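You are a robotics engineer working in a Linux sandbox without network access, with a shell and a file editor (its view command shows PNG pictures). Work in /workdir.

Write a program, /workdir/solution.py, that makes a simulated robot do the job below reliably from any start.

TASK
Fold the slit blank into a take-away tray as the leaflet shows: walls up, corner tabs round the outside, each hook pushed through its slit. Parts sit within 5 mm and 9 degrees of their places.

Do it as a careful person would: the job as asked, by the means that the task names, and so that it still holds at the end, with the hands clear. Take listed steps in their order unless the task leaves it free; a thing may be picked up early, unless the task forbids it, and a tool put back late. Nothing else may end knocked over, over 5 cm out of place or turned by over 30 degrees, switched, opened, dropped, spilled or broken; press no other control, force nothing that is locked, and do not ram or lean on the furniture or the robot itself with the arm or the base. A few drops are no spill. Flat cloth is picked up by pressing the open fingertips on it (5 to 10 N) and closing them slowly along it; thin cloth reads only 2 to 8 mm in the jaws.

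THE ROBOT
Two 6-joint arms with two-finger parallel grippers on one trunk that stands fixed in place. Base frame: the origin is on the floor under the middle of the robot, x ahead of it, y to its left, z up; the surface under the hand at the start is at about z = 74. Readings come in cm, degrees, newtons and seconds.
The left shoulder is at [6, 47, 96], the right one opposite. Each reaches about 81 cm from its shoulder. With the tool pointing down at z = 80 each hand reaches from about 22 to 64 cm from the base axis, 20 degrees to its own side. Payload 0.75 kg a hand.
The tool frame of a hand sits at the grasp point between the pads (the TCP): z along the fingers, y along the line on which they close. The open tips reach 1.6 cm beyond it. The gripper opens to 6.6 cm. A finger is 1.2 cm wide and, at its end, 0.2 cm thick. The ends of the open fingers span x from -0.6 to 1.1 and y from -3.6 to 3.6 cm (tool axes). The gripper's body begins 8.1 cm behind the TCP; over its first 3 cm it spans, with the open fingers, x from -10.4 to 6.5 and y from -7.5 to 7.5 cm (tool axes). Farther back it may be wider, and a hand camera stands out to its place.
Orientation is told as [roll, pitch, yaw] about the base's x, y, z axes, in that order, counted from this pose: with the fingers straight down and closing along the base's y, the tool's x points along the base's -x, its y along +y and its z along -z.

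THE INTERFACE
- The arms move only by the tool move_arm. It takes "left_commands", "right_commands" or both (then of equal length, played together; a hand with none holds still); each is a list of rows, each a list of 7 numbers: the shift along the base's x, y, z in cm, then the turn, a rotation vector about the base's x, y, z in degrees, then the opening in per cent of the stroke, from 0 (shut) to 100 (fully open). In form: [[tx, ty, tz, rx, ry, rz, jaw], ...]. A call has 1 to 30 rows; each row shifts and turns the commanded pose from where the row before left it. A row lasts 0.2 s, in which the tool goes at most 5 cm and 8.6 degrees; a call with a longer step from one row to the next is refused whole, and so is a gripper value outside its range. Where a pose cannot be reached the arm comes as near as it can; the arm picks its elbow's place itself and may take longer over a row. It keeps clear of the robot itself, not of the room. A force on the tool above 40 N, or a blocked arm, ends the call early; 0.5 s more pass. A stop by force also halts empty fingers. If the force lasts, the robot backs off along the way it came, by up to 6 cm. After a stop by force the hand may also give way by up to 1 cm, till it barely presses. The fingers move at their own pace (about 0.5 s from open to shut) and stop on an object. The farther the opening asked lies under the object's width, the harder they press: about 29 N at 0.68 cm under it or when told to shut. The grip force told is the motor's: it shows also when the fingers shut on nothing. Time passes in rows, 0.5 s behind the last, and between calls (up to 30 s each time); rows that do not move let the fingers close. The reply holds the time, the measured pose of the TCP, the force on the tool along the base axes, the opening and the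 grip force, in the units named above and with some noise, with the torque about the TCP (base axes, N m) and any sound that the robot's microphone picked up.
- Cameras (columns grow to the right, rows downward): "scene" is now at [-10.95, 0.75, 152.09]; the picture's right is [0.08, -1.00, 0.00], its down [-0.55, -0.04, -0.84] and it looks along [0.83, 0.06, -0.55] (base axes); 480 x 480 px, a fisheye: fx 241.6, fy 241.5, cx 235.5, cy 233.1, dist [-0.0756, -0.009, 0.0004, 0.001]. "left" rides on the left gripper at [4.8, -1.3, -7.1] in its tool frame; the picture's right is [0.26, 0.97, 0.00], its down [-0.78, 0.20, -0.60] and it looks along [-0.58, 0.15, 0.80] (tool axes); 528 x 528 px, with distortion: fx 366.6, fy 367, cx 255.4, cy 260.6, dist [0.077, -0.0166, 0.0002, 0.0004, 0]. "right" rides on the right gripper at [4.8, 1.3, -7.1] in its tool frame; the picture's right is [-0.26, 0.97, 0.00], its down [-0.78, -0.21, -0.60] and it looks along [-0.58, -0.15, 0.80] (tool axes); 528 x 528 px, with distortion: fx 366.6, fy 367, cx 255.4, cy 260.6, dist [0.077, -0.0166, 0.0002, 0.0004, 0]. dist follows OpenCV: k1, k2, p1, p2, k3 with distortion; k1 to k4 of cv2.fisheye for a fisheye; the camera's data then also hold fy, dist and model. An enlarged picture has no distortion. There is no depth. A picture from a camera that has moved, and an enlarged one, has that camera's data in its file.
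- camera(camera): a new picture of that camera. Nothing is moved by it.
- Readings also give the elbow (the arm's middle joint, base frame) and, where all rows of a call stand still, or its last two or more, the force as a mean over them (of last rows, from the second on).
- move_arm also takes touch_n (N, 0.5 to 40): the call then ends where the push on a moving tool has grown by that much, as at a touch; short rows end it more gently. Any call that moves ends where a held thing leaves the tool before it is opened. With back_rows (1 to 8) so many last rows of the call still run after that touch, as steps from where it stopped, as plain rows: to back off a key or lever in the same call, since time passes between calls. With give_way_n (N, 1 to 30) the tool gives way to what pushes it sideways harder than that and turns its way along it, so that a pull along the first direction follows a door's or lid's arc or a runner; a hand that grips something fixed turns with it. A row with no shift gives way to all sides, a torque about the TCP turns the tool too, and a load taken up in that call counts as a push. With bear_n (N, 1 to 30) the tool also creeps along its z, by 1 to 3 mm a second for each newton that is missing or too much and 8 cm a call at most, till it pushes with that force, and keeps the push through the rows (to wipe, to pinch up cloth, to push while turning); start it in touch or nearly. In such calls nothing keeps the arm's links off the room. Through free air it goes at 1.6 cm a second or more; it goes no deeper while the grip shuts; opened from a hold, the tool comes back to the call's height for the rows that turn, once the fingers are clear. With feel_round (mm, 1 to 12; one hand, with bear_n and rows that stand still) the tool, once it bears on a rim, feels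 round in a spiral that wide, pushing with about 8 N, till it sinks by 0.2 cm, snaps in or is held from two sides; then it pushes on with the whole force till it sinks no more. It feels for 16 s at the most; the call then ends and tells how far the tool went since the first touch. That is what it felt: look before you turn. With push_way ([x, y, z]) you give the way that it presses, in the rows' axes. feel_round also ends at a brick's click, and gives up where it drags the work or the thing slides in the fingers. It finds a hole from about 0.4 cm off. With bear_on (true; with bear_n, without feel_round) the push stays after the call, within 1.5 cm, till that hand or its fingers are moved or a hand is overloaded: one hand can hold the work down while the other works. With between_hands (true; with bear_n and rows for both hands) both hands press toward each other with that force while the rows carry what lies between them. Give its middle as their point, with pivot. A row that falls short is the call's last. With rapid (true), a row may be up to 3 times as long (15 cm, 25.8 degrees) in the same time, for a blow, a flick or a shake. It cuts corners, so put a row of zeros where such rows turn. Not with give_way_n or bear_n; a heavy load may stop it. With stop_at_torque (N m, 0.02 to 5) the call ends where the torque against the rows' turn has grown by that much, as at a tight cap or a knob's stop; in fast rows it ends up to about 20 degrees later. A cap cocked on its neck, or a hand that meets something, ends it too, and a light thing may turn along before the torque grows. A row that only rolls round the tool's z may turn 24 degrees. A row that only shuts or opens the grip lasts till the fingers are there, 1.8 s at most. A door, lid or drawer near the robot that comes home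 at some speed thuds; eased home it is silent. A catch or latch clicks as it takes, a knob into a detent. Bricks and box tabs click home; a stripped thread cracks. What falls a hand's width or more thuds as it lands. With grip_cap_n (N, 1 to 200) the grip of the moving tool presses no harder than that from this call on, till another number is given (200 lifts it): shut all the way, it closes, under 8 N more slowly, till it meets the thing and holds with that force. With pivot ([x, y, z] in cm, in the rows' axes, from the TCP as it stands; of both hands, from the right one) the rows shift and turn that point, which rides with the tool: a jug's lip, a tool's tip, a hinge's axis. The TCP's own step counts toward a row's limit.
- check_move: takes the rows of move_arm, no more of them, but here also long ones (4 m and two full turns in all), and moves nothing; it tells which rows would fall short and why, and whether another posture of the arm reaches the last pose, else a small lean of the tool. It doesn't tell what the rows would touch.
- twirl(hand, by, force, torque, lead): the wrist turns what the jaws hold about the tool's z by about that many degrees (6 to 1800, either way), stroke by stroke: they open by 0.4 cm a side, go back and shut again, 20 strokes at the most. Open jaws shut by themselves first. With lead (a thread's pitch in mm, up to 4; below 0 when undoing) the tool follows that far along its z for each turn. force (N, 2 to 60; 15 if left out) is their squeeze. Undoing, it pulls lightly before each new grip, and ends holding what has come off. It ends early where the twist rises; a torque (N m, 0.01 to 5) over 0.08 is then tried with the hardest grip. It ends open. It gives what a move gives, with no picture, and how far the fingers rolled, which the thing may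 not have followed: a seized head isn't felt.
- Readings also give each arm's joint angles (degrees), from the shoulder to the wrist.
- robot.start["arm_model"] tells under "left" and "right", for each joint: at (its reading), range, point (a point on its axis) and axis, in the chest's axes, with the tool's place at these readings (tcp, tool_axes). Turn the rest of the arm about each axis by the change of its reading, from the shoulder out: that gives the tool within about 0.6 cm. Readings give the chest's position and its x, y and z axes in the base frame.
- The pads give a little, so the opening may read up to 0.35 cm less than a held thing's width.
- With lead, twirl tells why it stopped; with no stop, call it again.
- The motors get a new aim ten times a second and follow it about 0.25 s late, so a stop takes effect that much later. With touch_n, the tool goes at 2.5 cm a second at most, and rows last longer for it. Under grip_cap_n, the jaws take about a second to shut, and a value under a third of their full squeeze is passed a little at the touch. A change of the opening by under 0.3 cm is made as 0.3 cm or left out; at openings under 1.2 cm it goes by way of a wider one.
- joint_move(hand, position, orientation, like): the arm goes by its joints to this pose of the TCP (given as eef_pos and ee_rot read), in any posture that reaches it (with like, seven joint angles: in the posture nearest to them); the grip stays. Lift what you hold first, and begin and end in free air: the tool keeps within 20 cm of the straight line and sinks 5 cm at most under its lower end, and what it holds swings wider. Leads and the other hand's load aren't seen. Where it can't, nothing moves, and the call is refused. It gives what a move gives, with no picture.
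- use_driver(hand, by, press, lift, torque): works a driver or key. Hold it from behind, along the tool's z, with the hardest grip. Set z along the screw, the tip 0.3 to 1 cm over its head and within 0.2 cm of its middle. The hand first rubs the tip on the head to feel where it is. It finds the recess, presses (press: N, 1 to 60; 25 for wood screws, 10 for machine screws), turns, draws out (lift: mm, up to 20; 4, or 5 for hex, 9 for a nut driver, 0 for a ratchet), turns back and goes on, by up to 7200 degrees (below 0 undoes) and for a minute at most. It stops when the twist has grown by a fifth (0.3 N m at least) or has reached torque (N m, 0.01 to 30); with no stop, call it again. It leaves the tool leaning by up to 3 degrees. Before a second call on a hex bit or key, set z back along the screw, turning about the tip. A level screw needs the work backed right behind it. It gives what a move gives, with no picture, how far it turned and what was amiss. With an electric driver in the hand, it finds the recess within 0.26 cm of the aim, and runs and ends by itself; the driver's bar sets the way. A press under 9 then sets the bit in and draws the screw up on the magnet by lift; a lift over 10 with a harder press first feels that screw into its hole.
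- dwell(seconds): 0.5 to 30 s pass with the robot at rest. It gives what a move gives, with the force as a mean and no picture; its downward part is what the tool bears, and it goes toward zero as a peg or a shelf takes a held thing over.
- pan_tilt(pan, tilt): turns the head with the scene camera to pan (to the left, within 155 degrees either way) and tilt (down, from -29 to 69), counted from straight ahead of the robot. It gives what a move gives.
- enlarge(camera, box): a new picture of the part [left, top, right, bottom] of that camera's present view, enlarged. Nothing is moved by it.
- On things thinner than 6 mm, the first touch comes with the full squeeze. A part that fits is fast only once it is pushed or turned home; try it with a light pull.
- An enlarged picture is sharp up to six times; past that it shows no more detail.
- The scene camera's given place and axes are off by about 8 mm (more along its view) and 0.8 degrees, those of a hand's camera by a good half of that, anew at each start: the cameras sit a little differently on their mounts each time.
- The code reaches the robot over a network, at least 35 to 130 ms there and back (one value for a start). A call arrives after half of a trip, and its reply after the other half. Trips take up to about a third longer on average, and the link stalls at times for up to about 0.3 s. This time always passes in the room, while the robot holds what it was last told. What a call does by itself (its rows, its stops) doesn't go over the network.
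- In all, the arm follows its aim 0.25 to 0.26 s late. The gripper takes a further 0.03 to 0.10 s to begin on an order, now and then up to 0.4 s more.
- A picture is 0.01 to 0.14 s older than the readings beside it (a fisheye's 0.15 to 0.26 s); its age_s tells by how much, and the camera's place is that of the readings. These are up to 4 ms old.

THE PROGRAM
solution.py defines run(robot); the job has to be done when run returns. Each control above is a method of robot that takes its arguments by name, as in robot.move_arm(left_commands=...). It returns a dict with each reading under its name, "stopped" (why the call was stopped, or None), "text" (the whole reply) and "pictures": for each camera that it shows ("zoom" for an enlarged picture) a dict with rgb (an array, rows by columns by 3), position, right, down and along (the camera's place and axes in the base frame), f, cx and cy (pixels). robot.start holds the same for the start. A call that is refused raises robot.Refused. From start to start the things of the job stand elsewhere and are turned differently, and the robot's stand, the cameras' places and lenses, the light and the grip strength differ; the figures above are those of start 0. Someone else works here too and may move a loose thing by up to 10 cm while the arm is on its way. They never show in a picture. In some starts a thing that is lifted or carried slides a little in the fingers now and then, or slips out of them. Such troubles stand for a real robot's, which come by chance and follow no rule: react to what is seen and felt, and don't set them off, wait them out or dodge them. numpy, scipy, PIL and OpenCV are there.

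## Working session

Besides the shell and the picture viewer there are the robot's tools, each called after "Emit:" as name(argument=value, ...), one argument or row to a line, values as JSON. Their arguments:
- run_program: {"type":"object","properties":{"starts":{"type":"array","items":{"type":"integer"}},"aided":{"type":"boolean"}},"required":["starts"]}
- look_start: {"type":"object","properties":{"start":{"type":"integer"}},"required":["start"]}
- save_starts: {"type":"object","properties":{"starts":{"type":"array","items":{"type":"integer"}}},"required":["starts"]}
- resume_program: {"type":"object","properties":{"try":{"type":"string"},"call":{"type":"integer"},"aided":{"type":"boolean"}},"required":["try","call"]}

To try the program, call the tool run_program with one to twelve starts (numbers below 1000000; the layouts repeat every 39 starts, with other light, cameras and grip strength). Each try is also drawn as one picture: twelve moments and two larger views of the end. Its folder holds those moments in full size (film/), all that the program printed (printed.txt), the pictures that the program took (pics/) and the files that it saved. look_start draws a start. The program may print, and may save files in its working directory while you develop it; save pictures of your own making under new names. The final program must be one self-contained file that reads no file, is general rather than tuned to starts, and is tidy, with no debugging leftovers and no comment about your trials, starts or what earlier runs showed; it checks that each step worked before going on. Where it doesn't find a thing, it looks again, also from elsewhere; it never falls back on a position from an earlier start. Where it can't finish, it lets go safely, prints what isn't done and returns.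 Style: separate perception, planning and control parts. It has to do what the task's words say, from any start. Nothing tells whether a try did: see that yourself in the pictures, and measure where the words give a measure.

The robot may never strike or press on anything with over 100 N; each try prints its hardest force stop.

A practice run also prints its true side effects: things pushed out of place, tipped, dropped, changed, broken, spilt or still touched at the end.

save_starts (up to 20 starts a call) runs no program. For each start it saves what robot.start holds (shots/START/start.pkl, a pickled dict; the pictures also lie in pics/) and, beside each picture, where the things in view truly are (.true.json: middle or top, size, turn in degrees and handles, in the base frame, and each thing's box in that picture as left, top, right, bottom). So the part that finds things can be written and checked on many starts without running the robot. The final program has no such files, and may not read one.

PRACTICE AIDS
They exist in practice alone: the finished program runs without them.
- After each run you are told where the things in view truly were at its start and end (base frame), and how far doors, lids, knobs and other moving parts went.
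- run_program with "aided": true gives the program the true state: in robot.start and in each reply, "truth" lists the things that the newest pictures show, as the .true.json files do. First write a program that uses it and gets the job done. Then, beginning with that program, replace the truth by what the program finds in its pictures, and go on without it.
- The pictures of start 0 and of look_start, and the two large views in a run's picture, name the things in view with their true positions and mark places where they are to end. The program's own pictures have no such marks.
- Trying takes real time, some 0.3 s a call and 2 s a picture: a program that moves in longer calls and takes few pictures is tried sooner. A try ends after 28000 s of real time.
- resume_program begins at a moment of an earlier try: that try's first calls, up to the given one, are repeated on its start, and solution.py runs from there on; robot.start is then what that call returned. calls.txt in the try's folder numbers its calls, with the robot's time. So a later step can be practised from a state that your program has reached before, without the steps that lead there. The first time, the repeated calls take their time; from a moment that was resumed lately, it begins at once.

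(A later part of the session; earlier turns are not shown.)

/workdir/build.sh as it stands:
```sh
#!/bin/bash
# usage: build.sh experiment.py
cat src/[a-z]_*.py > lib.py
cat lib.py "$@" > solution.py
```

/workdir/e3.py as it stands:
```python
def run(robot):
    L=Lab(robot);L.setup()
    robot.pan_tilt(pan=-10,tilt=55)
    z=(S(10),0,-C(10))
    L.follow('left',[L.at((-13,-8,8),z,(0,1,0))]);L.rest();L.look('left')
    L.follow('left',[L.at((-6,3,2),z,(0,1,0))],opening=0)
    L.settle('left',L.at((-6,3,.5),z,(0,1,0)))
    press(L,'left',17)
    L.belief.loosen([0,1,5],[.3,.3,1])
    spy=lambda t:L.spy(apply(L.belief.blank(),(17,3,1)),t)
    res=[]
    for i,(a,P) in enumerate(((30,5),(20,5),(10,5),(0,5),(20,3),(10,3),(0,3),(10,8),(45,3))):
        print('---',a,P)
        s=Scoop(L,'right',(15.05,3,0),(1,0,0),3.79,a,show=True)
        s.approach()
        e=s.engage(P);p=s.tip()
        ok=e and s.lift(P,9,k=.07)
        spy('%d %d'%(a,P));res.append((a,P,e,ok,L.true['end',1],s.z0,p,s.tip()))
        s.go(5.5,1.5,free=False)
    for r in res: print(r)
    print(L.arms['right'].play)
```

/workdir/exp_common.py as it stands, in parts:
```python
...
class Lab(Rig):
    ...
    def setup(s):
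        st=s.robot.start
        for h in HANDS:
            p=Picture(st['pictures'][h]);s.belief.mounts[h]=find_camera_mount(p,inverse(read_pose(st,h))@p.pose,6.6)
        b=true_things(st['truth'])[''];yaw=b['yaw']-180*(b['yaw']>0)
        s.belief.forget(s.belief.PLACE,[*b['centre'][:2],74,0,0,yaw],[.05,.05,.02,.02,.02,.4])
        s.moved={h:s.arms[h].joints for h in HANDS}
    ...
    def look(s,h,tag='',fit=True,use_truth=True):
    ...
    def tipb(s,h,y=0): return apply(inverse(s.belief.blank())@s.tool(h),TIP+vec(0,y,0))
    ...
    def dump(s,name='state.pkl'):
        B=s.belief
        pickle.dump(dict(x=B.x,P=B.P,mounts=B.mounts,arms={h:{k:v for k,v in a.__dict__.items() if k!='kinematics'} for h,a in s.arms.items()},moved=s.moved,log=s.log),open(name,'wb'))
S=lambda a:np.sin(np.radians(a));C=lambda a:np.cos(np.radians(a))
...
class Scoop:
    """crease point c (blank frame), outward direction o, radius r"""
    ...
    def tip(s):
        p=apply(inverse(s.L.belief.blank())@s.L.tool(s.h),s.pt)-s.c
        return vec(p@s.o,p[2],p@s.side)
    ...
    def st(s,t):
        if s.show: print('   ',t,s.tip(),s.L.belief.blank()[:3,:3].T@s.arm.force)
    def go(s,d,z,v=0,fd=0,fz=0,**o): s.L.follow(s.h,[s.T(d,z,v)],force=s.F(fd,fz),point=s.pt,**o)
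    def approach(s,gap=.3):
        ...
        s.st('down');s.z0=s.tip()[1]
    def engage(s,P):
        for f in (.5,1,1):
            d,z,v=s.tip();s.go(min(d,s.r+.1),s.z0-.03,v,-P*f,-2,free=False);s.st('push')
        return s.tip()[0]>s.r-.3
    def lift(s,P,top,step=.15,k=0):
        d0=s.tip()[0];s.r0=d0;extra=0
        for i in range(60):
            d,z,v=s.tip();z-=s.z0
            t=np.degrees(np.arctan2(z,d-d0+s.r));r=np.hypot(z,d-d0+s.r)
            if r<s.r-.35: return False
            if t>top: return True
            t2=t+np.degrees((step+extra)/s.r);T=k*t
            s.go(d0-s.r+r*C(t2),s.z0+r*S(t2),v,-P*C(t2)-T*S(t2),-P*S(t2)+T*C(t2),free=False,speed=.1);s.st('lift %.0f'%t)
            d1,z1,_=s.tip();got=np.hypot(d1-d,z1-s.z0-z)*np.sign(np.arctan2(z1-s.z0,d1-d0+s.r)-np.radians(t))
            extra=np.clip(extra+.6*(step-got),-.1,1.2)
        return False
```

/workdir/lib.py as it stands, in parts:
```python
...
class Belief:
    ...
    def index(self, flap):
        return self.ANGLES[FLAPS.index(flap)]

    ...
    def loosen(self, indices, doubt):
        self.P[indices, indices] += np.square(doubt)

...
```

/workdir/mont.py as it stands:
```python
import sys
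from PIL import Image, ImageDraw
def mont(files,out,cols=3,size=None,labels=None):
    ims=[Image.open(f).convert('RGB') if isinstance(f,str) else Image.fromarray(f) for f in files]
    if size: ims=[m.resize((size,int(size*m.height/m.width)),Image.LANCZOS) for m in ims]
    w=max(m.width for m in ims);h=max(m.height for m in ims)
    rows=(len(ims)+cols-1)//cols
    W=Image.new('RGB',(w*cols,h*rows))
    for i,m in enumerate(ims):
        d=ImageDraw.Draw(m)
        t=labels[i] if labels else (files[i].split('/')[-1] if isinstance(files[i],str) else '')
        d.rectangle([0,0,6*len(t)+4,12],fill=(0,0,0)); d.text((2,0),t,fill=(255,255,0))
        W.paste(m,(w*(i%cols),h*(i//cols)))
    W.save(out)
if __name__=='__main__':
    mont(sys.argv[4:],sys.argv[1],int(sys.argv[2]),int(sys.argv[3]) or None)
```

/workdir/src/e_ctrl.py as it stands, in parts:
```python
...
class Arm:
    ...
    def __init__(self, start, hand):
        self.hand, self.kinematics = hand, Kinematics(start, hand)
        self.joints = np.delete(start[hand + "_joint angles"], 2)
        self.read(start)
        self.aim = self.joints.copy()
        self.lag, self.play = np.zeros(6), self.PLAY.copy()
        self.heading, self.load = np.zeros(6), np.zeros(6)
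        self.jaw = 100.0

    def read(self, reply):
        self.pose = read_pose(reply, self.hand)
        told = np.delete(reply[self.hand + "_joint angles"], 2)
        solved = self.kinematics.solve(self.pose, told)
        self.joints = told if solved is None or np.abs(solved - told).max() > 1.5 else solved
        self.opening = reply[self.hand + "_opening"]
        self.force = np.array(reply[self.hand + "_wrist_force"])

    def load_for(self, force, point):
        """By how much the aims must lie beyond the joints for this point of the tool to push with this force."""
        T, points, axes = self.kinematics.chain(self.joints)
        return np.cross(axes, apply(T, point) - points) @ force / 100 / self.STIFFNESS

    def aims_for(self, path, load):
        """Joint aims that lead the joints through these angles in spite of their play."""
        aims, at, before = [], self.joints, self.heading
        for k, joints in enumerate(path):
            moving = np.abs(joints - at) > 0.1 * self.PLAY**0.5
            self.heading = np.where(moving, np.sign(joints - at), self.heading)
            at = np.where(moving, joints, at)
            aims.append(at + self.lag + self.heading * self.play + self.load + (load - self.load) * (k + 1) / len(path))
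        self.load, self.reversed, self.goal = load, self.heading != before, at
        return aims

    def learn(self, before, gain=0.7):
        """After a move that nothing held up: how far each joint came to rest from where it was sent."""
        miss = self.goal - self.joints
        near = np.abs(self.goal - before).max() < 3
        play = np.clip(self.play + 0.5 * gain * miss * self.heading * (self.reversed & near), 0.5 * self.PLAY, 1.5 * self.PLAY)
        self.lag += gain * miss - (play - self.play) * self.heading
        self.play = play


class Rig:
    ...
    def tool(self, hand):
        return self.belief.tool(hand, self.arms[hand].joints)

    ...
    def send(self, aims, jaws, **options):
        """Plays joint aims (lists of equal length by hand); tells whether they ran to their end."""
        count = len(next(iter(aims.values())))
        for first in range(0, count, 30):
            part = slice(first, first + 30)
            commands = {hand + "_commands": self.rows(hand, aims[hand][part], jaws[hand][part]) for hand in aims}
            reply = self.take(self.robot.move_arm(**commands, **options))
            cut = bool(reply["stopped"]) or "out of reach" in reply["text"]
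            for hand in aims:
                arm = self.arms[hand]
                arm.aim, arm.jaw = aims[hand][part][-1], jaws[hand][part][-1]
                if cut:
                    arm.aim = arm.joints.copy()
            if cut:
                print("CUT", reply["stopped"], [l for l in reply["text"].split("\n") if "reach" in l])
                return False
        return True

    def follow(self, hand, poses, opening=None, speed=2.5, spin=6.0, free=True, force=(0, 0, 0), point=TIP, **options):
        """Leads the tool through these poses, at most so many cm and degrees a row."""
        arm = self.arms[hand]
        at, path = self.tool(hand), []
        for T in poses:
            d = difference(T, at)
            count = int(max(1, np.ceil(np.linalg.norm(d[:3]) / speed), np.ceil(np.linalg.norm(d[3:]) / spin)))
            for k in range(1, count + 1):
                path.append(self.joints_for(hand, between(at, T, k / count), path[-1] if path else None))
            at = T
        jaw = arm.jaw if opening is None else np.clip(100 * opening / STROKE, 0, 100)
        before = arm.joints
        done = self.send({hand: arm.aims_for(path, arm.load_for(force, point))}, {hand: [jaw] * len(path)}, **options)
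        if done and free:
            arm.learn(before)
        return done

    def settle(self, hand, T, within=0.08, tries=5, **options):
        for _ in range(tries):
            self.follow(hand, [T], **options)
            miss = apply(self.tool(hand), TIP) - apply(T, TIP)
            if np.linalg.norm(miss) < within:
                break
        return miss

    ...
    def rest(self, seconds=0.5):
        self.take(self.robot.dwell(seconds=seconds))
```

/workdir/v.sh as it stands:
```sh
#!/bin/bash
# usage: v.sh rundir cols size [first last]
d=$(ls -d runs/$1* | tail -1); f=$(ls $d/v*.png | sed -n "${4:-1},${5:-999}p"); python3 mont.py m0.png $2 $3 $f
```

```bash
cd /workdir && grep -v "^ right\|^(" runs/019*/printed.txt | head -80 | cut -c1-90
```

```text
 left 346 0.80 corr [ 0.12  0.21 -0.32  0.9  -0.86 -1.42] tip [-13.55  -8.05   7.55]  ([35
press 10 [-5.07  3.57  0.09] [-8.7 10.2 19.5]
--- 30 5
    over [ 4.05  0.42 -0.03] [ 5.05 -7.25  4.  ]
    down [ 4.05 -0.04  0.08] [ 5.8  -8.29 13.1 ]
    push [ 4.04 -0.03  0.07] [ 7.33 -9.87  9.6 ]
    push [ 3.84 -0.03  0.02] [ 9.17 -6.96  8.4 ]
    push [ 3.8  -0.03  0.03] [ 6.9  -4.24  7.1 ]
    lift 0 [3.82 0.01 0.01] [ 4.3   1.99 -7.9 ]
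    lift 1 [ 3.81  0.02 -0.01] [ 5.54  0.63 -8.4 ]
    lift 1 [ 2.75  0.32 -0.69] [-0.18 -1.59 -7.3 ]
30 5  ([35.6, 0.4, 74.1], -87.0, 0)
--- 20 5
    over [4.07 0.48 0.14] [ 0.54 -3.03  3.6 ]
    down [ 4.11 -0.12 -0.04] [  7.32 -11.3   13.9 ]
    push [ 4.12 -0.12 -0.04] [10.04 -9.04 13.1 ]
    push [ 4.02 -0.11 -0.06] [11.65 -8.92 10.4 ]
    push [ 3.9  -0.1  -0.04] [11.16 -8.79 11.6 ]
    lift 0 [ 3.83 -0.1  -0.12] [ 4.84  2.55 -7.  ]
    lift 0 [ 3.85 -0.09 -0.28] [-0.5   7.64 -7.5 ]
    lift 0 [ 3.84 -0.04 -0.45] [-0.51  9.44 -8.4 ]
    lift 1 [ 2.93  0.19 -1.18] [-4.69  7.96 -6.4 ]
20 5  ([35.7, 0.4, 74.1], -87.0, 0)
--- 10 5
    over [4.15 0.48 0.04] [ 5.29 -7.89  3.2 ]
    down [ 4.06 -0.15  0.01] [ 4.21 -5.53  9.1 ]
    push [ 4.06 -0.17 -0.03] [10.45 -8.77  8.7 ]
    push [ 4.06 -0.16 -0.03] [10.75 -4.98 10.1 ]
    push [ 3.94 -0.16 -0.04] [11.8  -7.74  9.3 ]
    lift -0 [ 3.82 -0.11 -0.1 ] [-2.38 11.64 -7.4 ]
    lift 1 [ 3.82 -0.   -0.19] [ 6.44 -1.35 -4.9 ]
    lift 2 [ 3.82 -0.03 -0.19] [-3.54 12.41 -7.8 ]
    lift 2 [ 3.84  0.04 -0.43] [-3.57 10.01 -6.  ]
    lift 3 [ 2.93  0.36 -1.18] [-7.03  8.99 -5.9 ]
10 5 E+=1 ([35.7, 0.4, 74.1], -87.0, 0)
--- 0 5
    over [4.05 0.38 0.08] [-0.31 -0.18  1.8 ]
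    down [4.17 0.01 0.12] [-1.29  2.07  5.5 ]
    push [3.95 0.08 0.02] [ 9.18 -8.01  4.6 ]
    push [3.86 0.04 0.04] [1.04 6.15 9.4 ]
    push [3.86 0.03 0.04] [ 2.1   3.59 11.7 ]
    lift 0 [ 3.07  0.26 -0.86] [-4.68  4.16 -7.5 ]
0 5 E+=1 ([35.7, 0.4, 74.1], -87.0, 0)
--- 20 3
    over [4.   0.51 0.05] [-1.08  2.26  4.2 ]
    down [ 4.02 -0.13  0.1 ] [ 0.95 -2.76 10.8 ]
    push [ 3.99 -0.12  0.09] [ 6.37 -8.06  7.4 ]
    push [ 3.98 -0.13  0.11] [ 4.01  1.88 16.7 ]
    push [ 3.98 -0.13  0.11] [ 4.94  2.43 15.6 ]
    lift -0 [ 3.79 -0.1   0.04] [-1.77  7.81 -5.1 ]
    lift 1 [ 3.8  -0.11  0.04] [-2.74 10.27 -4.5 ]
    lift 0 [ 3.82 -0.12 -0.14] [ 0.56  4.78 -7.2 ]
    lift 0 [ 3.79 -0.04 -0.15] [-3.31 10.8  -8.2 ]
    lift 1 [ 3.41  0.23 -0.52] [-4.02  6.93 -6.9 ]
20 3 E+=1 ([35.8, 0.3, 74.1], -87.0, 0)
--- 10 3
    over [ 4.2   0.4  -0.06] [ 5.82 -8.74  2.7 ]
    down [ 4.12 -0.13 -0.01] [ 4.7  -3.77 13.3 ]
    push [ 4.11 -0.13 -0.01] [ 7.97 -7.86 10.6 ]
    push [ 4.1  -0.14  0.01] [ 2.87  4.65 13.9 ]
    push [ 4.11 -0.13 -0.01] [ 8.64 -8.4  11.6 ]
    lift -0 [ 3.8  -0.11 -0.13] [-3.44  8.31 -6.3 ]
    lift 0 [ 3.8  -0.11 -0.13] [-1.87  7.72 -3.9 ]
    lift 0 [ 3.8  -0.11 -0.13] [ 1.05  4.35 -4.8 ]
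    lift 0 [ 3.8  -0.1  -0.12] [-4.16  9.75 -8.1 ]
    lift 0 [ 3.81 -0.06 -0.34] [-3.6   9.02 -7.1 ]
    lift 1 [ 3.8  -0.01 -0.34] [-2.28  7.54 -9.  ]
    lift 2 [ 3.79  0.08 -0.37] [-3.91 10.54 -9.5 ]
    lift 3 [ 3.8   0.21 -0.36] [-3.83  8.53 -9.9 ]
    lift 6 [ 3.78  0.29 -0.38] [ -2.89   9.18 -10.6 ]
    lift 7 [ 3.22  0.66 -0.73] [-5.86  6.24 -6.4 ]
10 3  ([35.8, 0.3, 74.1], -87.0, 0)
--- 0 3
    over [ 4.19  0.47 -0.12] [ 7.45 -8.14  1.7 ]
    down [4.08 0.02 0.1 ] [ 5.36 -7.82  9.1 ]
    push [4.07 0.04 0.09] [ 10.31 -10.51   9.  ]
    push [4.05 0.05 0.09] [ 13.   -10.76   7.8 ]
    push [4.05 0.05 0.1 ] [ 9.89 -7.48  8.5 ]
    lift 0 [ 3.55  0.16 -0.13] [-0.52 -0.27 -6.5 ]
0 3  ([35.8, 0.3, 74.1], -87.0, 0)
```

```bash
cd /workdir && python3 - <<'EOF'
s=open('src/e_ctrl.py').read()
a=s.index("    def aims_for(");b=s.index("    def learn(")
s=s[:a]+'''    def aims_for(self, path, load, free):
        """Joint aims that lead the joints through these angles in spite of their play."""
        aims, at, before = [], self.joints if free else self.goal, self.heading
        loaded = np.abs(load) > 0.5 * self.PLAY
        self.heading = np.where(loaded & (np.abs(load) > np.abs(self.load) + 0.2 * self.PLAY), np.sign(load), self.heading)
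        for k, joints in enumerate(path):
            against = loaded & ((joints - at) * load < 0) & (self.heading * load > 0)
            moving = np.abs(joints - at) > np.where(against, 0.6 * self.PLAY, 0.1 * self.PLAY**0.5)
            self.heading = np.where(moving, np.sign(joints - at), self.heading)
            at = np.where(moving, joints, at)
            aims.append(at + self.lag + self.heading * self.play + self.load + (load - self.load) * (k + 1) / len(path))
        self.load, self.reversed, self.goal = load, self.heading != before, at
        return aims

'''+s[b:]
s=s.replace("arm.load_for(force, point))}","arm.load_for(force, point), free)}")
s=s.replace("        self.aim = self.joints.copy()\n        self.lag,","        self.aim, self.goal = self.joints.copy(), self.joints.copy()\n        self.lag,")
s=s.replace("        at, path = self.tool(hand), []\n","        at, path = self.tool(hand) if free else self.belief.tool(hand, arm.goal), []\n")
s=s.replace("arm.aim = arm.joints.copy()\n            if cut","arm.aim, arm.goal, arm.load = arm.joints.copy(), arm.joints.copy(), np.zeros(6)\n            if cut")
open('src/e_ctrl.py','w').write(s)
s=open('exp_common.py').read()
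a=s.index("    def engage(s,P):")
s=s[:a]+'''    def engage(s,P):
        for f in (.6,1):
            s.go(s.r+.05,s.z0-.05,0,-P*f,-1,free=False,speed=.1);s.st('push')
        return s.tip()[0]>s.r-.3
    def lift(s,P,top,step=.15,k=0):
        d0,_,v0=s.tip();s.r0=d0;t2=0
        for i in range(60):
            d,z,v=s.tip();z-=s.z0
            t=np.degrees(np.arctan2(z,d-d0+s.r));r=np.hypot(z,d-d0+s.r)
            if r<s.r-.35: return False
            if t>top: return True
            t2+=np.degrees(step/s.r);T=k*t
            s.go(d0-s.r+s.r*C(t2),s.z0+s.r*S(t2),0,-P*C(t)-T*S(t),-P*S(t)+T*C(t),free=False,speed=.1);s.st('lift %.0f/%.0f'%(t,t2))
        return False
def hold(L,h,p,z,y,F=14):
    L.follow(h,[L.at((p[0],p[1],2),z,y)],opening=0)
    L.settle(h,L.at((p[0],p[1],.7),z,y),tries=3)
    zz=L.tipb(h)[2]
    for k in range(12):
        zz-=.2;b=L.tipb(h)[2];L.follow(h,[L.at((p[0],p[1],zz),z,y)],free=False)
        if zz<L.tipb(h)[2]-.25 and b-L.tipb(h)[2]<.05: break
    L.follow(h,[L.at((p[0],p[1],L.tipb(h)[2]),z,y)],free=False,force=(0,0,-F),speed=.1)
    print('hold',L.tipb(h),L.arms[h].force)
'''
open('exp_common.py','w').write(s)
s=open('e3.py').read()
a=s.index("    L.follow('left',[L.at((-6,3,2)");b=s.index("    L.belief.loosen")
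s=s[:a]+"    hold(L,'left',(-6,3),z,(0,1,0))\n"+s[b:]
s=s.replace("((30,5),(20,5),(10,5),(0,5),(20,3),(10,3),(0,3),(10,8),(45,3))","((30,9),(20,9),(10,9),(0,9),(45,9),(30,6),(20,6),(10,6),(0,6))")
s=s.replace("for r in res: print(r)","for r in res: print(*r)")
open('e3.py','w').write(s)
EOF
./build.sh exp_common.py e3.py
```

```text
(no output)
```

Emit:
run_program(
  starts=[33],
  aided=true,
)

```text
start 33: the program ran to its end; ended at 199 s after 225 calls; force stops 0; side effects: hooked tray is still touched; picture: runs/020_start33/film.png
truly, at the start (base frame, cm): slit tray blank middle [35.4, 0.9, 74.1], turned -87.0 degrees; slit tray blank back left hook middle [47.1, 20.6, 74.1], turned to 0.0 degrees (shut 90.0, open 0.0); slit tray blank left end wall middle [34.4, 17.8, 74.1], turned to 0.0 degrees (shut 90.0, open 0.0); slit tray blank back left corner tab middle [47.3, 18.4, 74.1], turned to 0.0 degrees (shut 90.0, open 0.0); slit tray blank right end wall middle [36.4, -16.1, 74.1], turned to 0.0 degrees (shut 90.0, open 0.0); slit tray blank front right corner tab middle [23.4, -16.7, 74.1], turned to 0.0 degrees (shut 90.0, open 0.0); slit tray blank back side wall middle [48.1, 1.6, 74.1], turned to 0.0 degrees (shut 90.0, open 0.0); slit tray blank back right corner tab middle [49.2, -15.2, 74.1], turned to 0.0 degrees (shut 90.0, open 0.0); slit tray blank front side wall middle [22.6, 0.1, 74.1], turned to 0.0 degrees (shut 90.0, open 0.0); slit tray blank back right hook middle [49.3, -17.4, 74.1], turned to 0.0 degrees (shut 90.0, open 0.0)
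truly, at the end (base frame, cm): slit tray blank middle [35.5, 1.2, 74.1], turned -86.0 degrees; slit tray blank right end wall middle [36.5, -15.7, 74.1], turned to 0.4 degrees (shut 90.0, open 0.0); slit tray blank back right corner tab middle [49.4, -14.8, 74.1], turned to 0.0 degrees (shut 90.0, open 0.0); slit tray blank back right hook middle [49.6, -17.0, 74.1], turned to -0.0 degrees (shut 90.0, open 0.0); slit tray blank back side wall middle [48.2, 2.0, 74.1], turned to 0.0 degrees (shut 90.0, open 0.0); slit tray blank left end wall middle [34.4, 18.1, 74.1], turned to 0.0 degrees (shut 90.0, open 0.0); slit tray blank front right corner tab middle [23.6, -16.4, 74.1], turned to 0.0 degrees (shut 90.0, open 0.0); slit tray blank front right hook middle [23.8, -18.6, 74.1], turned to -0.0 degrees (shut 90.0, open 0.0); slit tray blank front side wall middle [22.7, 0.4, 74.1], turned to 0.0 degrees (shut 90.0, open 0.0); slit tray blank front left corner tab middle [21.5, 17.2, 74.1], turned to 0.0 degrees (shut 90.0, open 0.0); tray leaflet middle [74.6, -3.1, 87.3], turned -98.0 degrees
truly, parts that move: slit tray blank back left hook turns from 90 (shut) to 0 (open) degrees: 0 at the start, 0 to 0 on the way, -0 at the end; slit tray blank left end wall turns from 90 (shut) to 0 (open) degrees: 0 at the start, 0 to 0 on the way, 0 at the end; slit tray blank back left corner tab turns from 90 (shut) to 0 (open) degrees: 0 at the start, 0 to 0 on the way, 0 at the end; slit tray blank right end wall turns from 90 (shut) to 0 (open) degrees: 0 at the start, 0 to 10.4 on the way, 0.4 at the end; slit tray blank front right corner tab turns from 90 (shut) to 0 (open) degrees: 0 at the start, 0 to 0 on the way, 0 at the end; slit tray blank back side wall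 turns from 90 (shut) to 0 (open) degrees: 0 at the start, 0 to 0 on the way, 0 at the end; slit tray blank back right corner tab turns from 90 (shut) to 0 (open) degrees: 0 at the start, 0 to 0 on the way, 0 at the end; slit tray blank front side wall turns from 90 (shut) to 0 (open) degrees: 0 at the start, 0 to 0 on the way, 0 at the end
 2.7 ]  ([35.5, 1.2, 74.1], -86.0, 0)
 right 159 0.96 corr [-0.03 -0.04  0.01  0.02 -0.   -0.04] tip [16.11  3.11  1.79]  ([35.5, 1.2, 74.1], -86.0, 0)
    over [4.06 0.59 0.05] [ 5.58 -7.44  3.2 ]
    down [ 4.06 -0.11  0.1 ] [ 6.45 -9.59 10.6 ]
    push [ 3.78 -0.02  0.02] [ 3.8  -1.82 -5.7 ]
    push [3.77 0.   0.  ] [ 8.08 -2.27 -5.3 ]
    lift 2/2 [3.74 0.07 0.02] [ 6.22  0.24 -7.4 ]
    lift 3/5 [3.72 0.14 0.03] [ 5.97 -0.75 -8.  ]
    lift 4/7 [3.7  0.34 0.02] [ 4.74  2.23 -9.1 ]
    lift 7/9 [3.69 0.4  0.02] [ 2.66  4.35 -9.6 ]
    lift 8/11 [3.68 0.49 0.04] [ 4.9   1.52 -9.  ]
20 6 E+=7 ([35.5, 1.2, 74.1], -86.0, 0)
--- 10 6
 right 157 0.95 corr [ 0.01 -0.04  0.01 -0.11  0.05 -0.03] tip [17.26  3.07  2.19]  ([35.5, 1.2, 74.1], -86.0, 0)
 right 157 0.95 corr [-0.01 -0.04  0.02 -0.05 -0.01 -0.03] tip [15.91  2.99  1.41]  ([35.5, 1.2, 74.1], -86.0, 0)
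    over [4.11 0.49 0.12] [ 4.99 -7.1   3.8 ]
    down [ 4.11 -0.1   0.2 ] [ 5.53 -6.53  8.  ]
    push [ 3.85 -0.09  0.12] [ 9.32 -6.76  4.1 ]
    push [ 3.83 -0.08  0.12] [12.25 -6.33  6.9 ]
    lift 0/2 [3.79 0.03 0.12] [ 6.4  -0.17 -7.5 ]
    lift 2/5 [3.8  0.14 0.1 ] [ 5.88  1.26 -9.  ]
    lift 4/7 [3.78 0.34 0.12] [ 4.43  3.85 -9.8 ]
    lift 7/9 [ 2.11  0.81 -0.77] [-0.52 -0.37 -6.5 ]
10 6  ([35.5, 1.2, 74.1], -86.0, 0)
--- 0 6
 right 153 0.97 corr [-0.02 -0.01 -0.01  0.03  0.03 -0.03] tip [16.94  3.12  1.65]  ([35.5, 1.2, 74.1], -86.0, 0)
 right 152 0.96 corr [-0.   -0.02  0.01 -0.02 -0.03 -0.04] tip [15.81  3.13  0.79]  ([35.5, 1.2, 74.1], -86.0, 0)
    over [4.14 0.47 0.03] [-1.65  2.6   4.1 ]
    down [4.14 0.06 0.04] [0.35 0.88 9.  ]
    push [ 3.01  0.18 -0.69] [ 0.11 -1.51 -6.  ]
    push [ 2.46  0.28 -0.7 ] [ 0.24  0.69 -5.7 ]
0 6  ([35.5, 1.2, 74.1], -86.0, 0)
30 9 True True 10.4 -0.03992978257351387 [3.66 0.01 0.02] [3.51 0.74 0.06]
20 9 True True 8.8 -0.0700141024473635 [ 3.7   0.09 -0.04] [ 3.59  0.64 -0.01]
10 9 True True 8.4 -0.1581696257882066 [ 3.72 -0.03 -0.2 ] [ 3.68  0.45 -0.11]
0 9 False False 0.0 0.058699319920120896 [ 1.86  0.24 -1.13] [ 1.86  0.24 -1.13]
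45 9 True True 8.6 0.0773188125143589 [ 3.72  0.21 -0.21] [ 3.64  0.75 -0.23]
30 6 True True 10.2 -0.02660789090771498 [ 3.77 -0.02 -0.13] [ 3.63  0.75 -0.09]
20 6 True True 6.6 -0.11155260090428598 [3.77 0.   0.  ] [3.68 0.49 0.04]
10 6 True False 0.4 -0.10272551289223175 [ 3.83 -0.08  0.12] [ 2.11  0.81 -0.77]
0 6 False False 0.4 0.05809045479733155 [ 2.46  0.28 -0.7 ] [ 2.46  0.28 -0.7 ]
[0.21 0.89 0.45 0.19 0.26 0.22]
```

```bash
cd /workdir && grep -v "^ right\|^(" runs/020*/printed.txt | head -62 | cut -c1-90
```

```text
 left 350 0.81 corr [ 0.12  0.2  -0.32  0.86 -0.82 -1.48] tip [-13.57  -8.08   7.56]  ([35
hold [-5.89  3.04  0.05] [ 5.2 -5.  23.4]
--- 30 9
    over [ 3.98  0.47 -0.15] [ 3.34 -7.76  4.  ]
    down [ 4.14 -0.04  0.21] [ 6.76 -9.63 10.8 ]
    push [ 3.69 -0.01  0.03] [ 4.86  3.28 -4.8 ]
    push [3.66 0.01 0.02] [10.2  -0.18 -3.8 ]
    lift 1/2 [3.59 0.11 0.06] [ 8.93 -1.72 -6.8 ]
    lift 2/5 [3.58 0.14 0.06] [ 8.58 -0.7  -6.  ]
    lift 3/7 [3.6  0.17 0.05] [ 7.62  0.24 -8.8 ]
    lift 3/9 [3.58 0.32 0.03] [ 8.95  0.88 -8.1 ]
    lift 6/11 [3.56 0.45 0.06] [ 7.81  2.24 -8.5 ]
    lift 8/14 [3.54 0.52 0.05] [ 7.39  1.66 -8.6 ]
    lift 9/16 [3.51 0.74 0.06] [ 6.91  4.38 -9.8 ]
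30 9 E+=10 ([35.3, 1.0, 74.1], -87.0, 0)
--- 20 9
    over [ 4.14  0.41 -0.01] [1.07 1.25 3.9 ]
    down [ 4.04 -0.07 -0.02] [1.19 1.64 7.  ]
    push [ 3.74 -0.   -0.06] [ 7.28 -0.58 -5.2 ]
    push [ 3.7   0.09 -0.04] [12.3  -4.24 -4.2 ]
    lift 2/2 [ 3.7   0.1  -0.04] [ 8.02  2.19 -5.4 ]
    lift 3/5 [ 3.69  0.11 -0.03] [ 7.21  1.93 -7.9 ]
    lift 3/7 [ 3.68  0.17 -0.06] [ 9.34  0.52 -8.4 ]
    lift 4/9 [ 3.65  0.39 -0.04] [ 8.7   1.75 -8.2 ]
    lift 7/11 [ 3.63  0.44 -0.04] [10.02  0.18 -7.9 ]
    lift 8/14 [ 3.59  0.64 -0.01] [ 9.29  3.42 -8.9 ]
20 9 E+=9 ([35.4, 1.0, 74.1], -87.0, 0)
--- 10 9
    over [4.18 0.41 0.03] [-1.29  2.07  4.1 ]
    down [ 4.18 -0.16 -0.2 ] [ 2.2  -1.92 11.1 ]
    push [ 3.77 -0.1  -0.23] [ 3.25  0.93 -4.9 ]
    push [ 3.72 -0.03 -0.2 ] [10.1  -0.34 -2.8 ]
    lift 2/2 [ 3.71  0.04 -0.12] [11.86 -1.04 -5.3 ]
    lift 3/5 [ 3.7   0.09 -0.12] [ 6.78  3.14 -5.9 ]
    lift 4/7 [ 3.71  0.11 -0.11] [ 9.45 -1.11 -8.1 ]
    lift 4/9 [ 3.68  0.27 -0.13] [ 6.96  2.73 -9.3 ]
    lift 7/11 [ 3.68  0.32 -0.13] [ 8.86  0.93 -9.1 ]
    lift 7/14 [ 3.68  0.45 -0.11] [ 6.85  2.54 -9.2 ]
10 9 E+=8 ([35.4, 1.1, 74.1], -86.0, 0)
--- 0 9
    over [ 4.14  0.43 -0.05] [ 5.32 -6.91  4.  ]
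    down [4.09 0.06 0.19] [  8.31 -10.78   5.7 ]
    push [ 2.67  0.16 -0.87] [ 6.97 -6.2   2.5 ]
    push [ 1.86  0.24 -1.13] [ 5.7  -5.62  1.9 ]
0 9  ([35.4, 1.1, 74.1], -86.0, 0)
--- 45 9
    over [3.96 0.5  0.16] [ 1.88 -3.91  3.9 ]
    down [4.   0.08 0.04] [ 3.64 -6.52  8.7 ]
    push [ 3.73  0.08 -0.22] [ 5.72  0.27 -7.5 ]
    push [ 3.72  0.21 -0.21] [ 9.79  3.15 -6.  ]
    lift 2/2 [ 3.71  0.36 -0.23] [ 9.68  1.05 -8.3 ]
    lift 4/5 [ 3.7   0.36 -0.22] [10.21 -0.18 -8.3 ]
    lift 4/7 [ 3.67  0.49 -0.23] [ 9.22  0.18 -9.1 ]
    lift 6/9 [ 3.68  0.58 -0.21] [10.01 -0.07 -8.1 ]
    lift 8/11 [ 3.64  0.75 -0.23] [ 9.38 -0.63 -8.3 ]
45 9 E+=9 ([35.4, 1.2, 74.1], -86.0, 0)
--- 30 6
    over [ 4.3   0.35 -0.13] [ 3.82 -6.63  4.4 ]
    down [ 3.84 -0.03  0.1 ] [ 4.26 -4.35  6.9 ]
    push [ 3.76 -0.02 -0.06] [ 3.86  0.88 -7.3 ]
    push [ 3.77 -0.02 -0.13] [ 6.41 -0.07 -6.2 ]
    lift 0/2 [ 3.73  0.12 -0.12] [ 5.99  1.36 -7.4 ]
```

```bash
cd /workdir && python3 - <<'EOF'
s=open('src/e_ctrl.py').read()
s=s.replace("        loaded = np.abs(load) > 0.5 * self.PLAY\n","        loaded = (np.abs(load) > 0.5 * self.PLAY) & (np.arange(6) != 1)\n")
open('src/e_ctrl.py','w').write(s)
EOF
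cat > e6.py <<'EOF'
def run(robot):
    L=Lab(robot);L.setup()
    robot.pan_tilt(pan=-10,tilt=55)
    z=(S(20),0,-C(20))
    L.follow('left',[L.at((-13,-8,8),z,(0,1,0))]);L.rest();L.look('left')
    hold(L,'left',(-5,9),z,(0,1,0))
    L.belief.loosen([0,1,5],[.1,.1,.5])
    s=Scoop(L,'right',(18.51,12.9,0),(1,0,0),1.1,25,show=True)
    s.approach()
    s.engage(8);L.look('right',fit=False)
    for top in (30,55,75):
        ok=s.lift(8,top,step=.1,k=.03,keep=top>30);L.look('right','lift',fit=False)
        if not ok: break
    d0=s.r0-1.1
    for d,zz in ((0,1.1),(-.4,.9),(-.7,.6),(-.8,.2)):
        s.go(d0+d,s.z0+zz,0,-2,-3,free=False,speed=.1);s.st('sweep');L.look('right','sweep',fit=False)
    s.go(d0-.8,s.z0+.2,0,0,-12,free=False,speed=.1);s.st('press');L.look('right','press',fit=False)
    s.go(d0-.8,2.5,free=False,speed=.3);L.rest();L.look('right','off')
    L.dump()
EOF
python3 - <<'EOF'
s=open('/workdir/exp_common.py').read()
s=s.replace("""    def lift(s,P,top,step=.15,k=0):
        d0,_,v0=s.tip();s.r0=d0;t2=0
""","""    def lift(s,P,top,step=.15,k=0,keep=False):
        if not keep: s.r0=s.tip()[0];s.t2=0
        d0,t2=s.r0,s.t2
""").replace("t2+=np.degrees(step/s.r);T=k*t","t2+=np.degrees(step/s.r);T=k*t;s.t2=t2")
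open('/workdir/exp_common.py','w').write(s)
EOF
./build.sh exp_common.py e6.py
```

```text
(no output)
```

Emit:
run_program(
  starts=[33],
  aided=true,
)

```text
start 33: the program ran to its end; ended at 55 s after 55 calls; force stops 0; side effects: hooked tray is still touched; picture: runs/021_start33/film.png
truly, at the start (base frame, cm): slit tray blank middle [35.4, 0.9, 74.1], turned -87.0 degrees; slit tray blank back left hook middle [47.1, 20.6, 74.1], turned to 0.0 degrees (shut 90.0, open 0.0); slit tray blank left end wall middle [34.4, 17.8, 74.1], turned to 0.0 degrees (shut 90.0, open 0.0); slit tray blank back left corner tab middle [47.3, 18.4, 74.1], turned to 0.0 degrees (shut 90.0, open 0.0); slit tray blank right end wall middle [36.4, -16.1, 74.1], turned to 0.0 degrees (shut 90.0, open 0.0); slit tray blank front right corner tab middle [23.4, -16.7, 74.1], turned to 0.0 degrees (shut 90.0, open 0.0); slit tray blank back side wall middle [48.1, 1.6, 74.1], turned to 0.0 degrees (shut 90.0, open 0.0); slit tray blank back right corner tab middle [49.2, -15.2, 74.1], turned to 0.0 degrees (shut 90.0, open 0.0); slit tray blank front side wall middle [22.6, 0.1, 74.1], turned to 0.0 degrees (shut 90.0, open 0.0); slit tray blank back right hook middle [49.3, -17.4, 74.1], turned to 0.0 degrees (shut 90.0, open 0.0)
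truly, at the end (base frame, cm): slit tray blank middle [35.4, 1.1, 74.1], turned -86.0 degrees; slit tray blank back right corner tab middle [49.4, -14.8, 74.1], turned to -0.0 degrees (shut 90.0, open 0.0); slit tray blank back right hook middle [49.6, -17.0, 74.1], turned to 1.3 degrees (shut 90.0, open 0.0); slit tray blank back side wall middle [48.1, 2.0, 74.1], turned to 0.1 degrees (shut 90.0, open 0.0); slit tray blank right end wall middle [36.5, -15.8, 74.1], turned to 0.0 degrees (shut 90.0, open 0.0); slit tray blank left end wall middle [34.2, 18.0, 74.1], turned to 0.0 degrees (shut 90.0, open 0.0); slit tray blank front side wall middle [22.6, 0.2, 74.1], turned to 0.0 degrees (shut 90.0, open 0.0); slit tray blank front left corner tab middle [21.3, 17.0, 74.1], turned to 0.0 degrees (shut 90.0, open 0.0); slit tray blank front right corner tab middle [23.6, -16.6, 74.1], turned to 0.0 degrees (shut 90.0, open 0.0); slit tray blank front right hook middle [23.8, -18.7, 74.1], turned to -0.0 degrees (shut 90.0, open 0.0); tray leaflet middle [74.6, -3.1, 87.3], turned -98.0 degrees
truly, parts that move: slit tray blank back left hook turns from 90 (shut) to 0 (open) degrees: 0 at the start, 0 to 0 on the way, 0 at the end; slit tray blank left end wall turns from 90 (shut) to 0 (open) degrees: 0 at the start, 0 to 0 on the way, 0 at the end; slit tray blank back left corner tab turns from 90 (shut) to 0 (open) degrees: 0 at the start, 0 to 0 on the way, 0 at the end; slit tray blank right end wall turns from 90 (shut) to 0 (open) degrees: 0 at the start, 0 to 0 on the way, 0 at the end; slit tray blank front right corner tab turns from 90 (shut) to 0 (open) degrees: 0 at the start, 0 to 0 on the way, 0 at the end; slit tray blank back side wall turns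 from 90 (shut) to 0 (open) degrees: 0 at the start, 0 to 0.1 on the way, 0.1 at the end; slit tray blank back right corner tab turns from 90 (shut) to 0 (open) degrees: 0 at the start, -0.1 to 0 on the way, -0 at the end; slit tray blank front side wall turns from 90 (shut) to 0 (open) degrees: 0 at the start, 0 to 0 on the way, 0 at the end
 left 325 0.80 corr [ 0.01  0.2  -0.22  1.01 -0.42 -1.84] tip [-13.54  -8.21   7.64]  ([35.4, 0.9, 74.1], -87.0, 0)
hold [-5.1   8.98  0.29] [ 7.2 -7.4  8. ]
 right 87 0.79 corr [-0.64  0.14 -0.64 -1.97 -0.99  6.18] tip [18.34 11.91  1.96]  ([35.3, 0.9, 74.1], -87.0, 0)
 right 93 0.82 corr [ 0.05  0.02 -0.08 -0.52 -0.46 -0.12] tip [17.08 12.91  2.03]  ([35.3, 0.9, 74.1], -87.0, 0)
    over [ 1.39  0.51 -0.01] [  4.17 -11.6    3.6 ]
    down [1.3  0.03 0.06] [  5.   -11.04   6.6 ]
    push [1.04 0.03 0.04] [  9.45 -10.14   5.5 ]
    push [ 0.86  0.03 -0.02] [11.59 -9.24  6.6 ]
  ([35.3, 1.0, 74.1], -86.0, 0)
    lift -0/5 [ 0.83  0.06 -0.03] [ 13.32 -10.72   4.1 ]
    lift 2/10 [ 0.77  0.21 -0.07] [ 8.71  0.   -5.3 ]
    lift 10/16 [0.81 0.2  0.01] [ 5.44  7.36 -4.7 ]
    lift 9/21 [ 0.79  0.21 -0.01] [ 7.3   2.07 -3.6 ]
    lift 10/26 [ 0.79  0.21 -0.02] [ 6.7  2.1 -4.4]
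    lift 10/31 [ 0.78  0.21 -0.02] [ 4.92  6.98 -4.5 ]
    lift 10/36 [ 0.77  0.21 -0.04] [ 7.77  3.45 -5.7 ]
    lift 10/42 [ 0.76  0.21 -0.09] [ 8.52  0.31 -5.6 ]
    lift 10/47 [ 0.7   0.23 -0.1 ] [ 8.47 -0.79 -6.5 ]
    lift 12/52 [-2.41  0.56 -1.89] [-0.74 -0.97 -7.5 ]
lift  ([35.4, 1.1, 74.1], -86.0, 0)
lift  ([35.4, 1.1, 74.1], -86.0, 0)
lift  ([35.4, 1.1, 74.1], -86.0, 0)
    sweep [-0.99  0.68 -0.71] [  5.6  -11.17   2.5 ]
sweep  ([35.4, 1.1, 74.1], -86.0, 0)
    sweep [-1.07  0.4  -0.5 ] [ 3.62 -6.27  3.5 ]
sweep  ([35.4, 1.1, 74.1], -86.0, 0)
    sweep [-1.23  0.2  -0.52] [  5.64 -10.17   5.3 ]
sweep  ([35.4, 1.1, 74.1], -86.0, 0)
    sweep [-1.38  0.21 -0.35] [ 6.86 -9.72  7.9 ]
sweep  ([35.4, 1.1, 74.1], -86.0, 0)
    press [-1.34  0.14 -0.31] [-0.84  1.44 21.  ]
press H++=1 ([35.4, 1.1, 74.1], -86.0, 0)
off right 87 0.79 corr [ 0.03 -0.2   0.15 -0.69  1.58 -0.68] tip [14.6  12.75  3.67] H++=1 ([35.4, 1.1, 74.1], -86.0, 0)
```

```bash
cd /workdir && ./v.sh 021 4 380 2 13
```

```text
(no output)
```

View /workdir/m0.png

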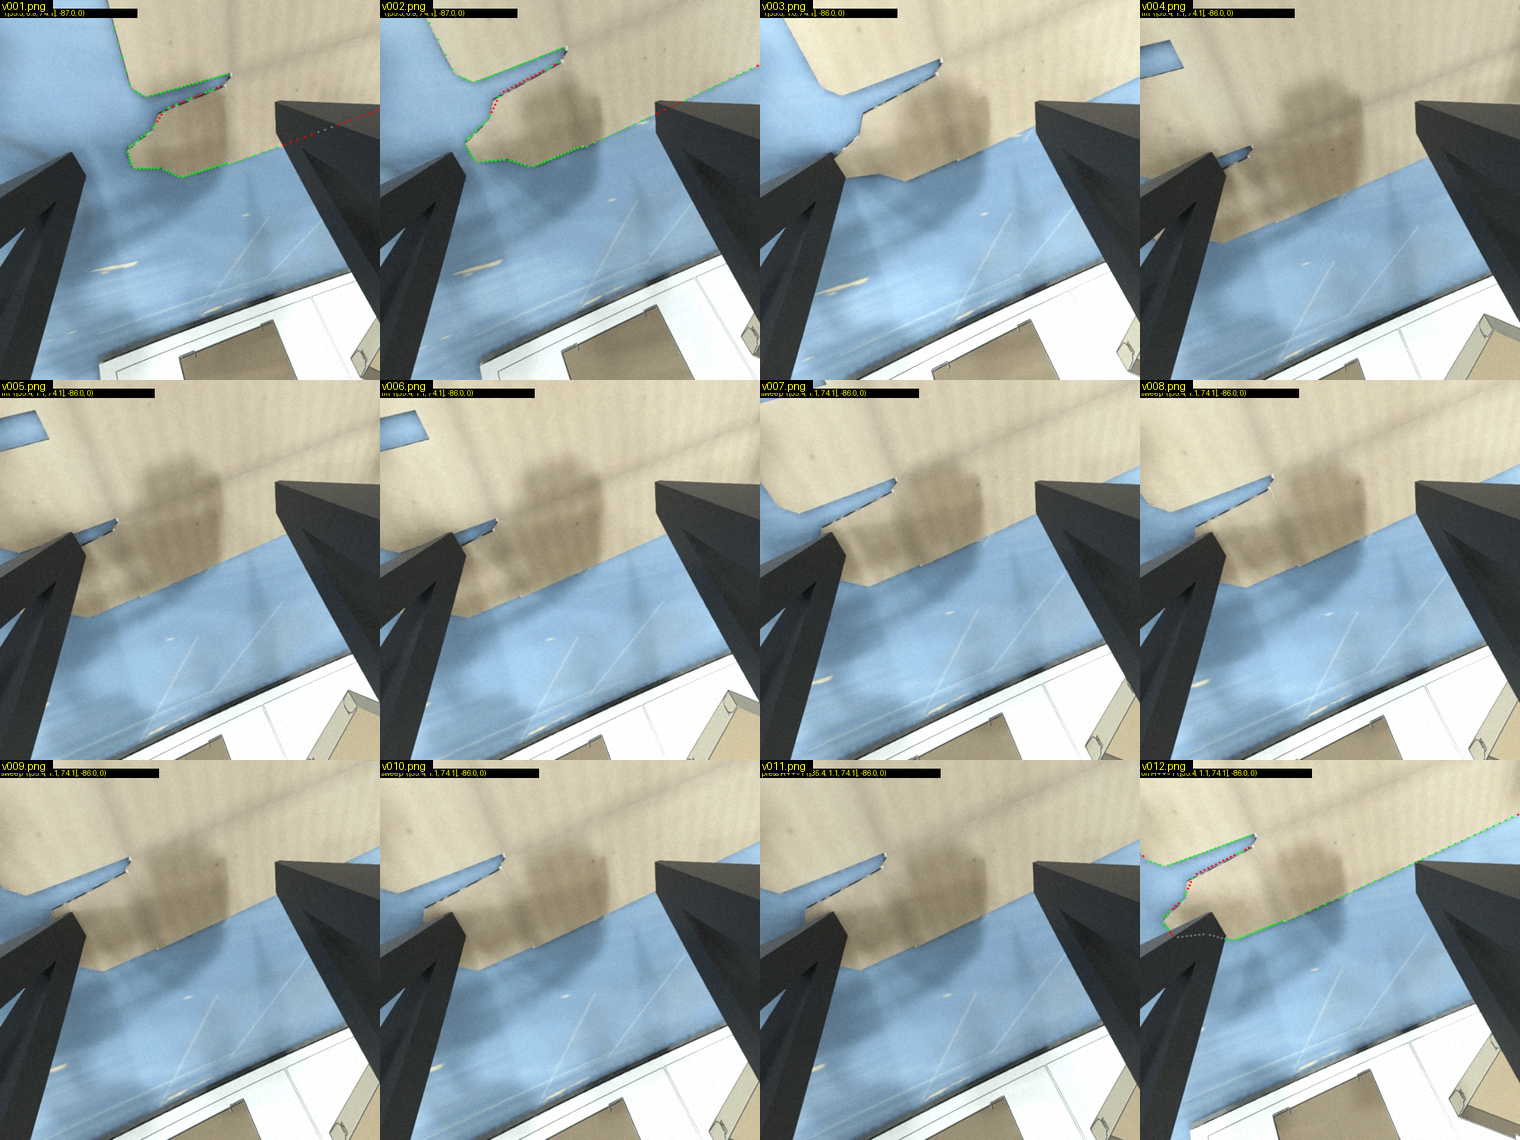

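```bash
cd /workdir && python3 - <<'EOF'
s=open('/workdir/exp_common.py').read()
a=s.index("    def lift(s,P");b=s.index("def hold(")
s=s[:a]+'''    def state(s):
        d,z,v=s.tip();z-=s.z0;d+=s.r-s.r0
        return np.degrees(np.arctan2(z,d)),np.hypot(z,d)
    def lift(s,P,top,step=.15,k=0,keep=False):
        if not keep: s.r0=s.tip()[0];s.t2=0
        A=s.arm
        for i in range(60):
            t,r=s.state()
            if r<s.r-.35 or t>s.t2+np.degrees(.6/s.r): return False
            if t>top: return True
            s.t2=t2=max(s.t2,t+np.degrees(step/s.r));T=k*t;z=s.tip()[1]
            s.go(s.r0-s.r+s.r*C(t2),s.z0+s.r*S(t2),0,-P*C(t)-T*S(t),-P*S(t)+T*C(t),free=False,speed=.1);s.st('lift %.0f/%.0f'%(t,t2))
            miss=s.z0+s.r*S(t2)-s.tip()[1]
            if miss>.04: A.lag[1]-=np.clip(miss*1.3,0,.25)
        return False
'''+s[b:]
s=s.replace("""    print('hold',""","""    A=L.arms[h]
    for k in range(4):
        if A.force[2]>F+2: break
        A.lag[1]+=(F+4-A.force[2])*.1;L.follow(h,[L.belief.tool(h,A.goal)],free=False,force=(0,0,-F))
    print('hold',""")
open('/workdir/exp_common.py','w').write(s)
s=open('/workdir/e6.py').read()
s=s.replace("        if not ok: break\n","        if not ok: return\n").replace("s.engage(8)","s.engage(7)").replace("s.lift(8,top,step=.1","s.lift(7,top,step=.12")
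open('/workdir/e6.py','w').write(s)
EOF
./build.sh exp_common.py e6.py
```

```text
(no output)
```

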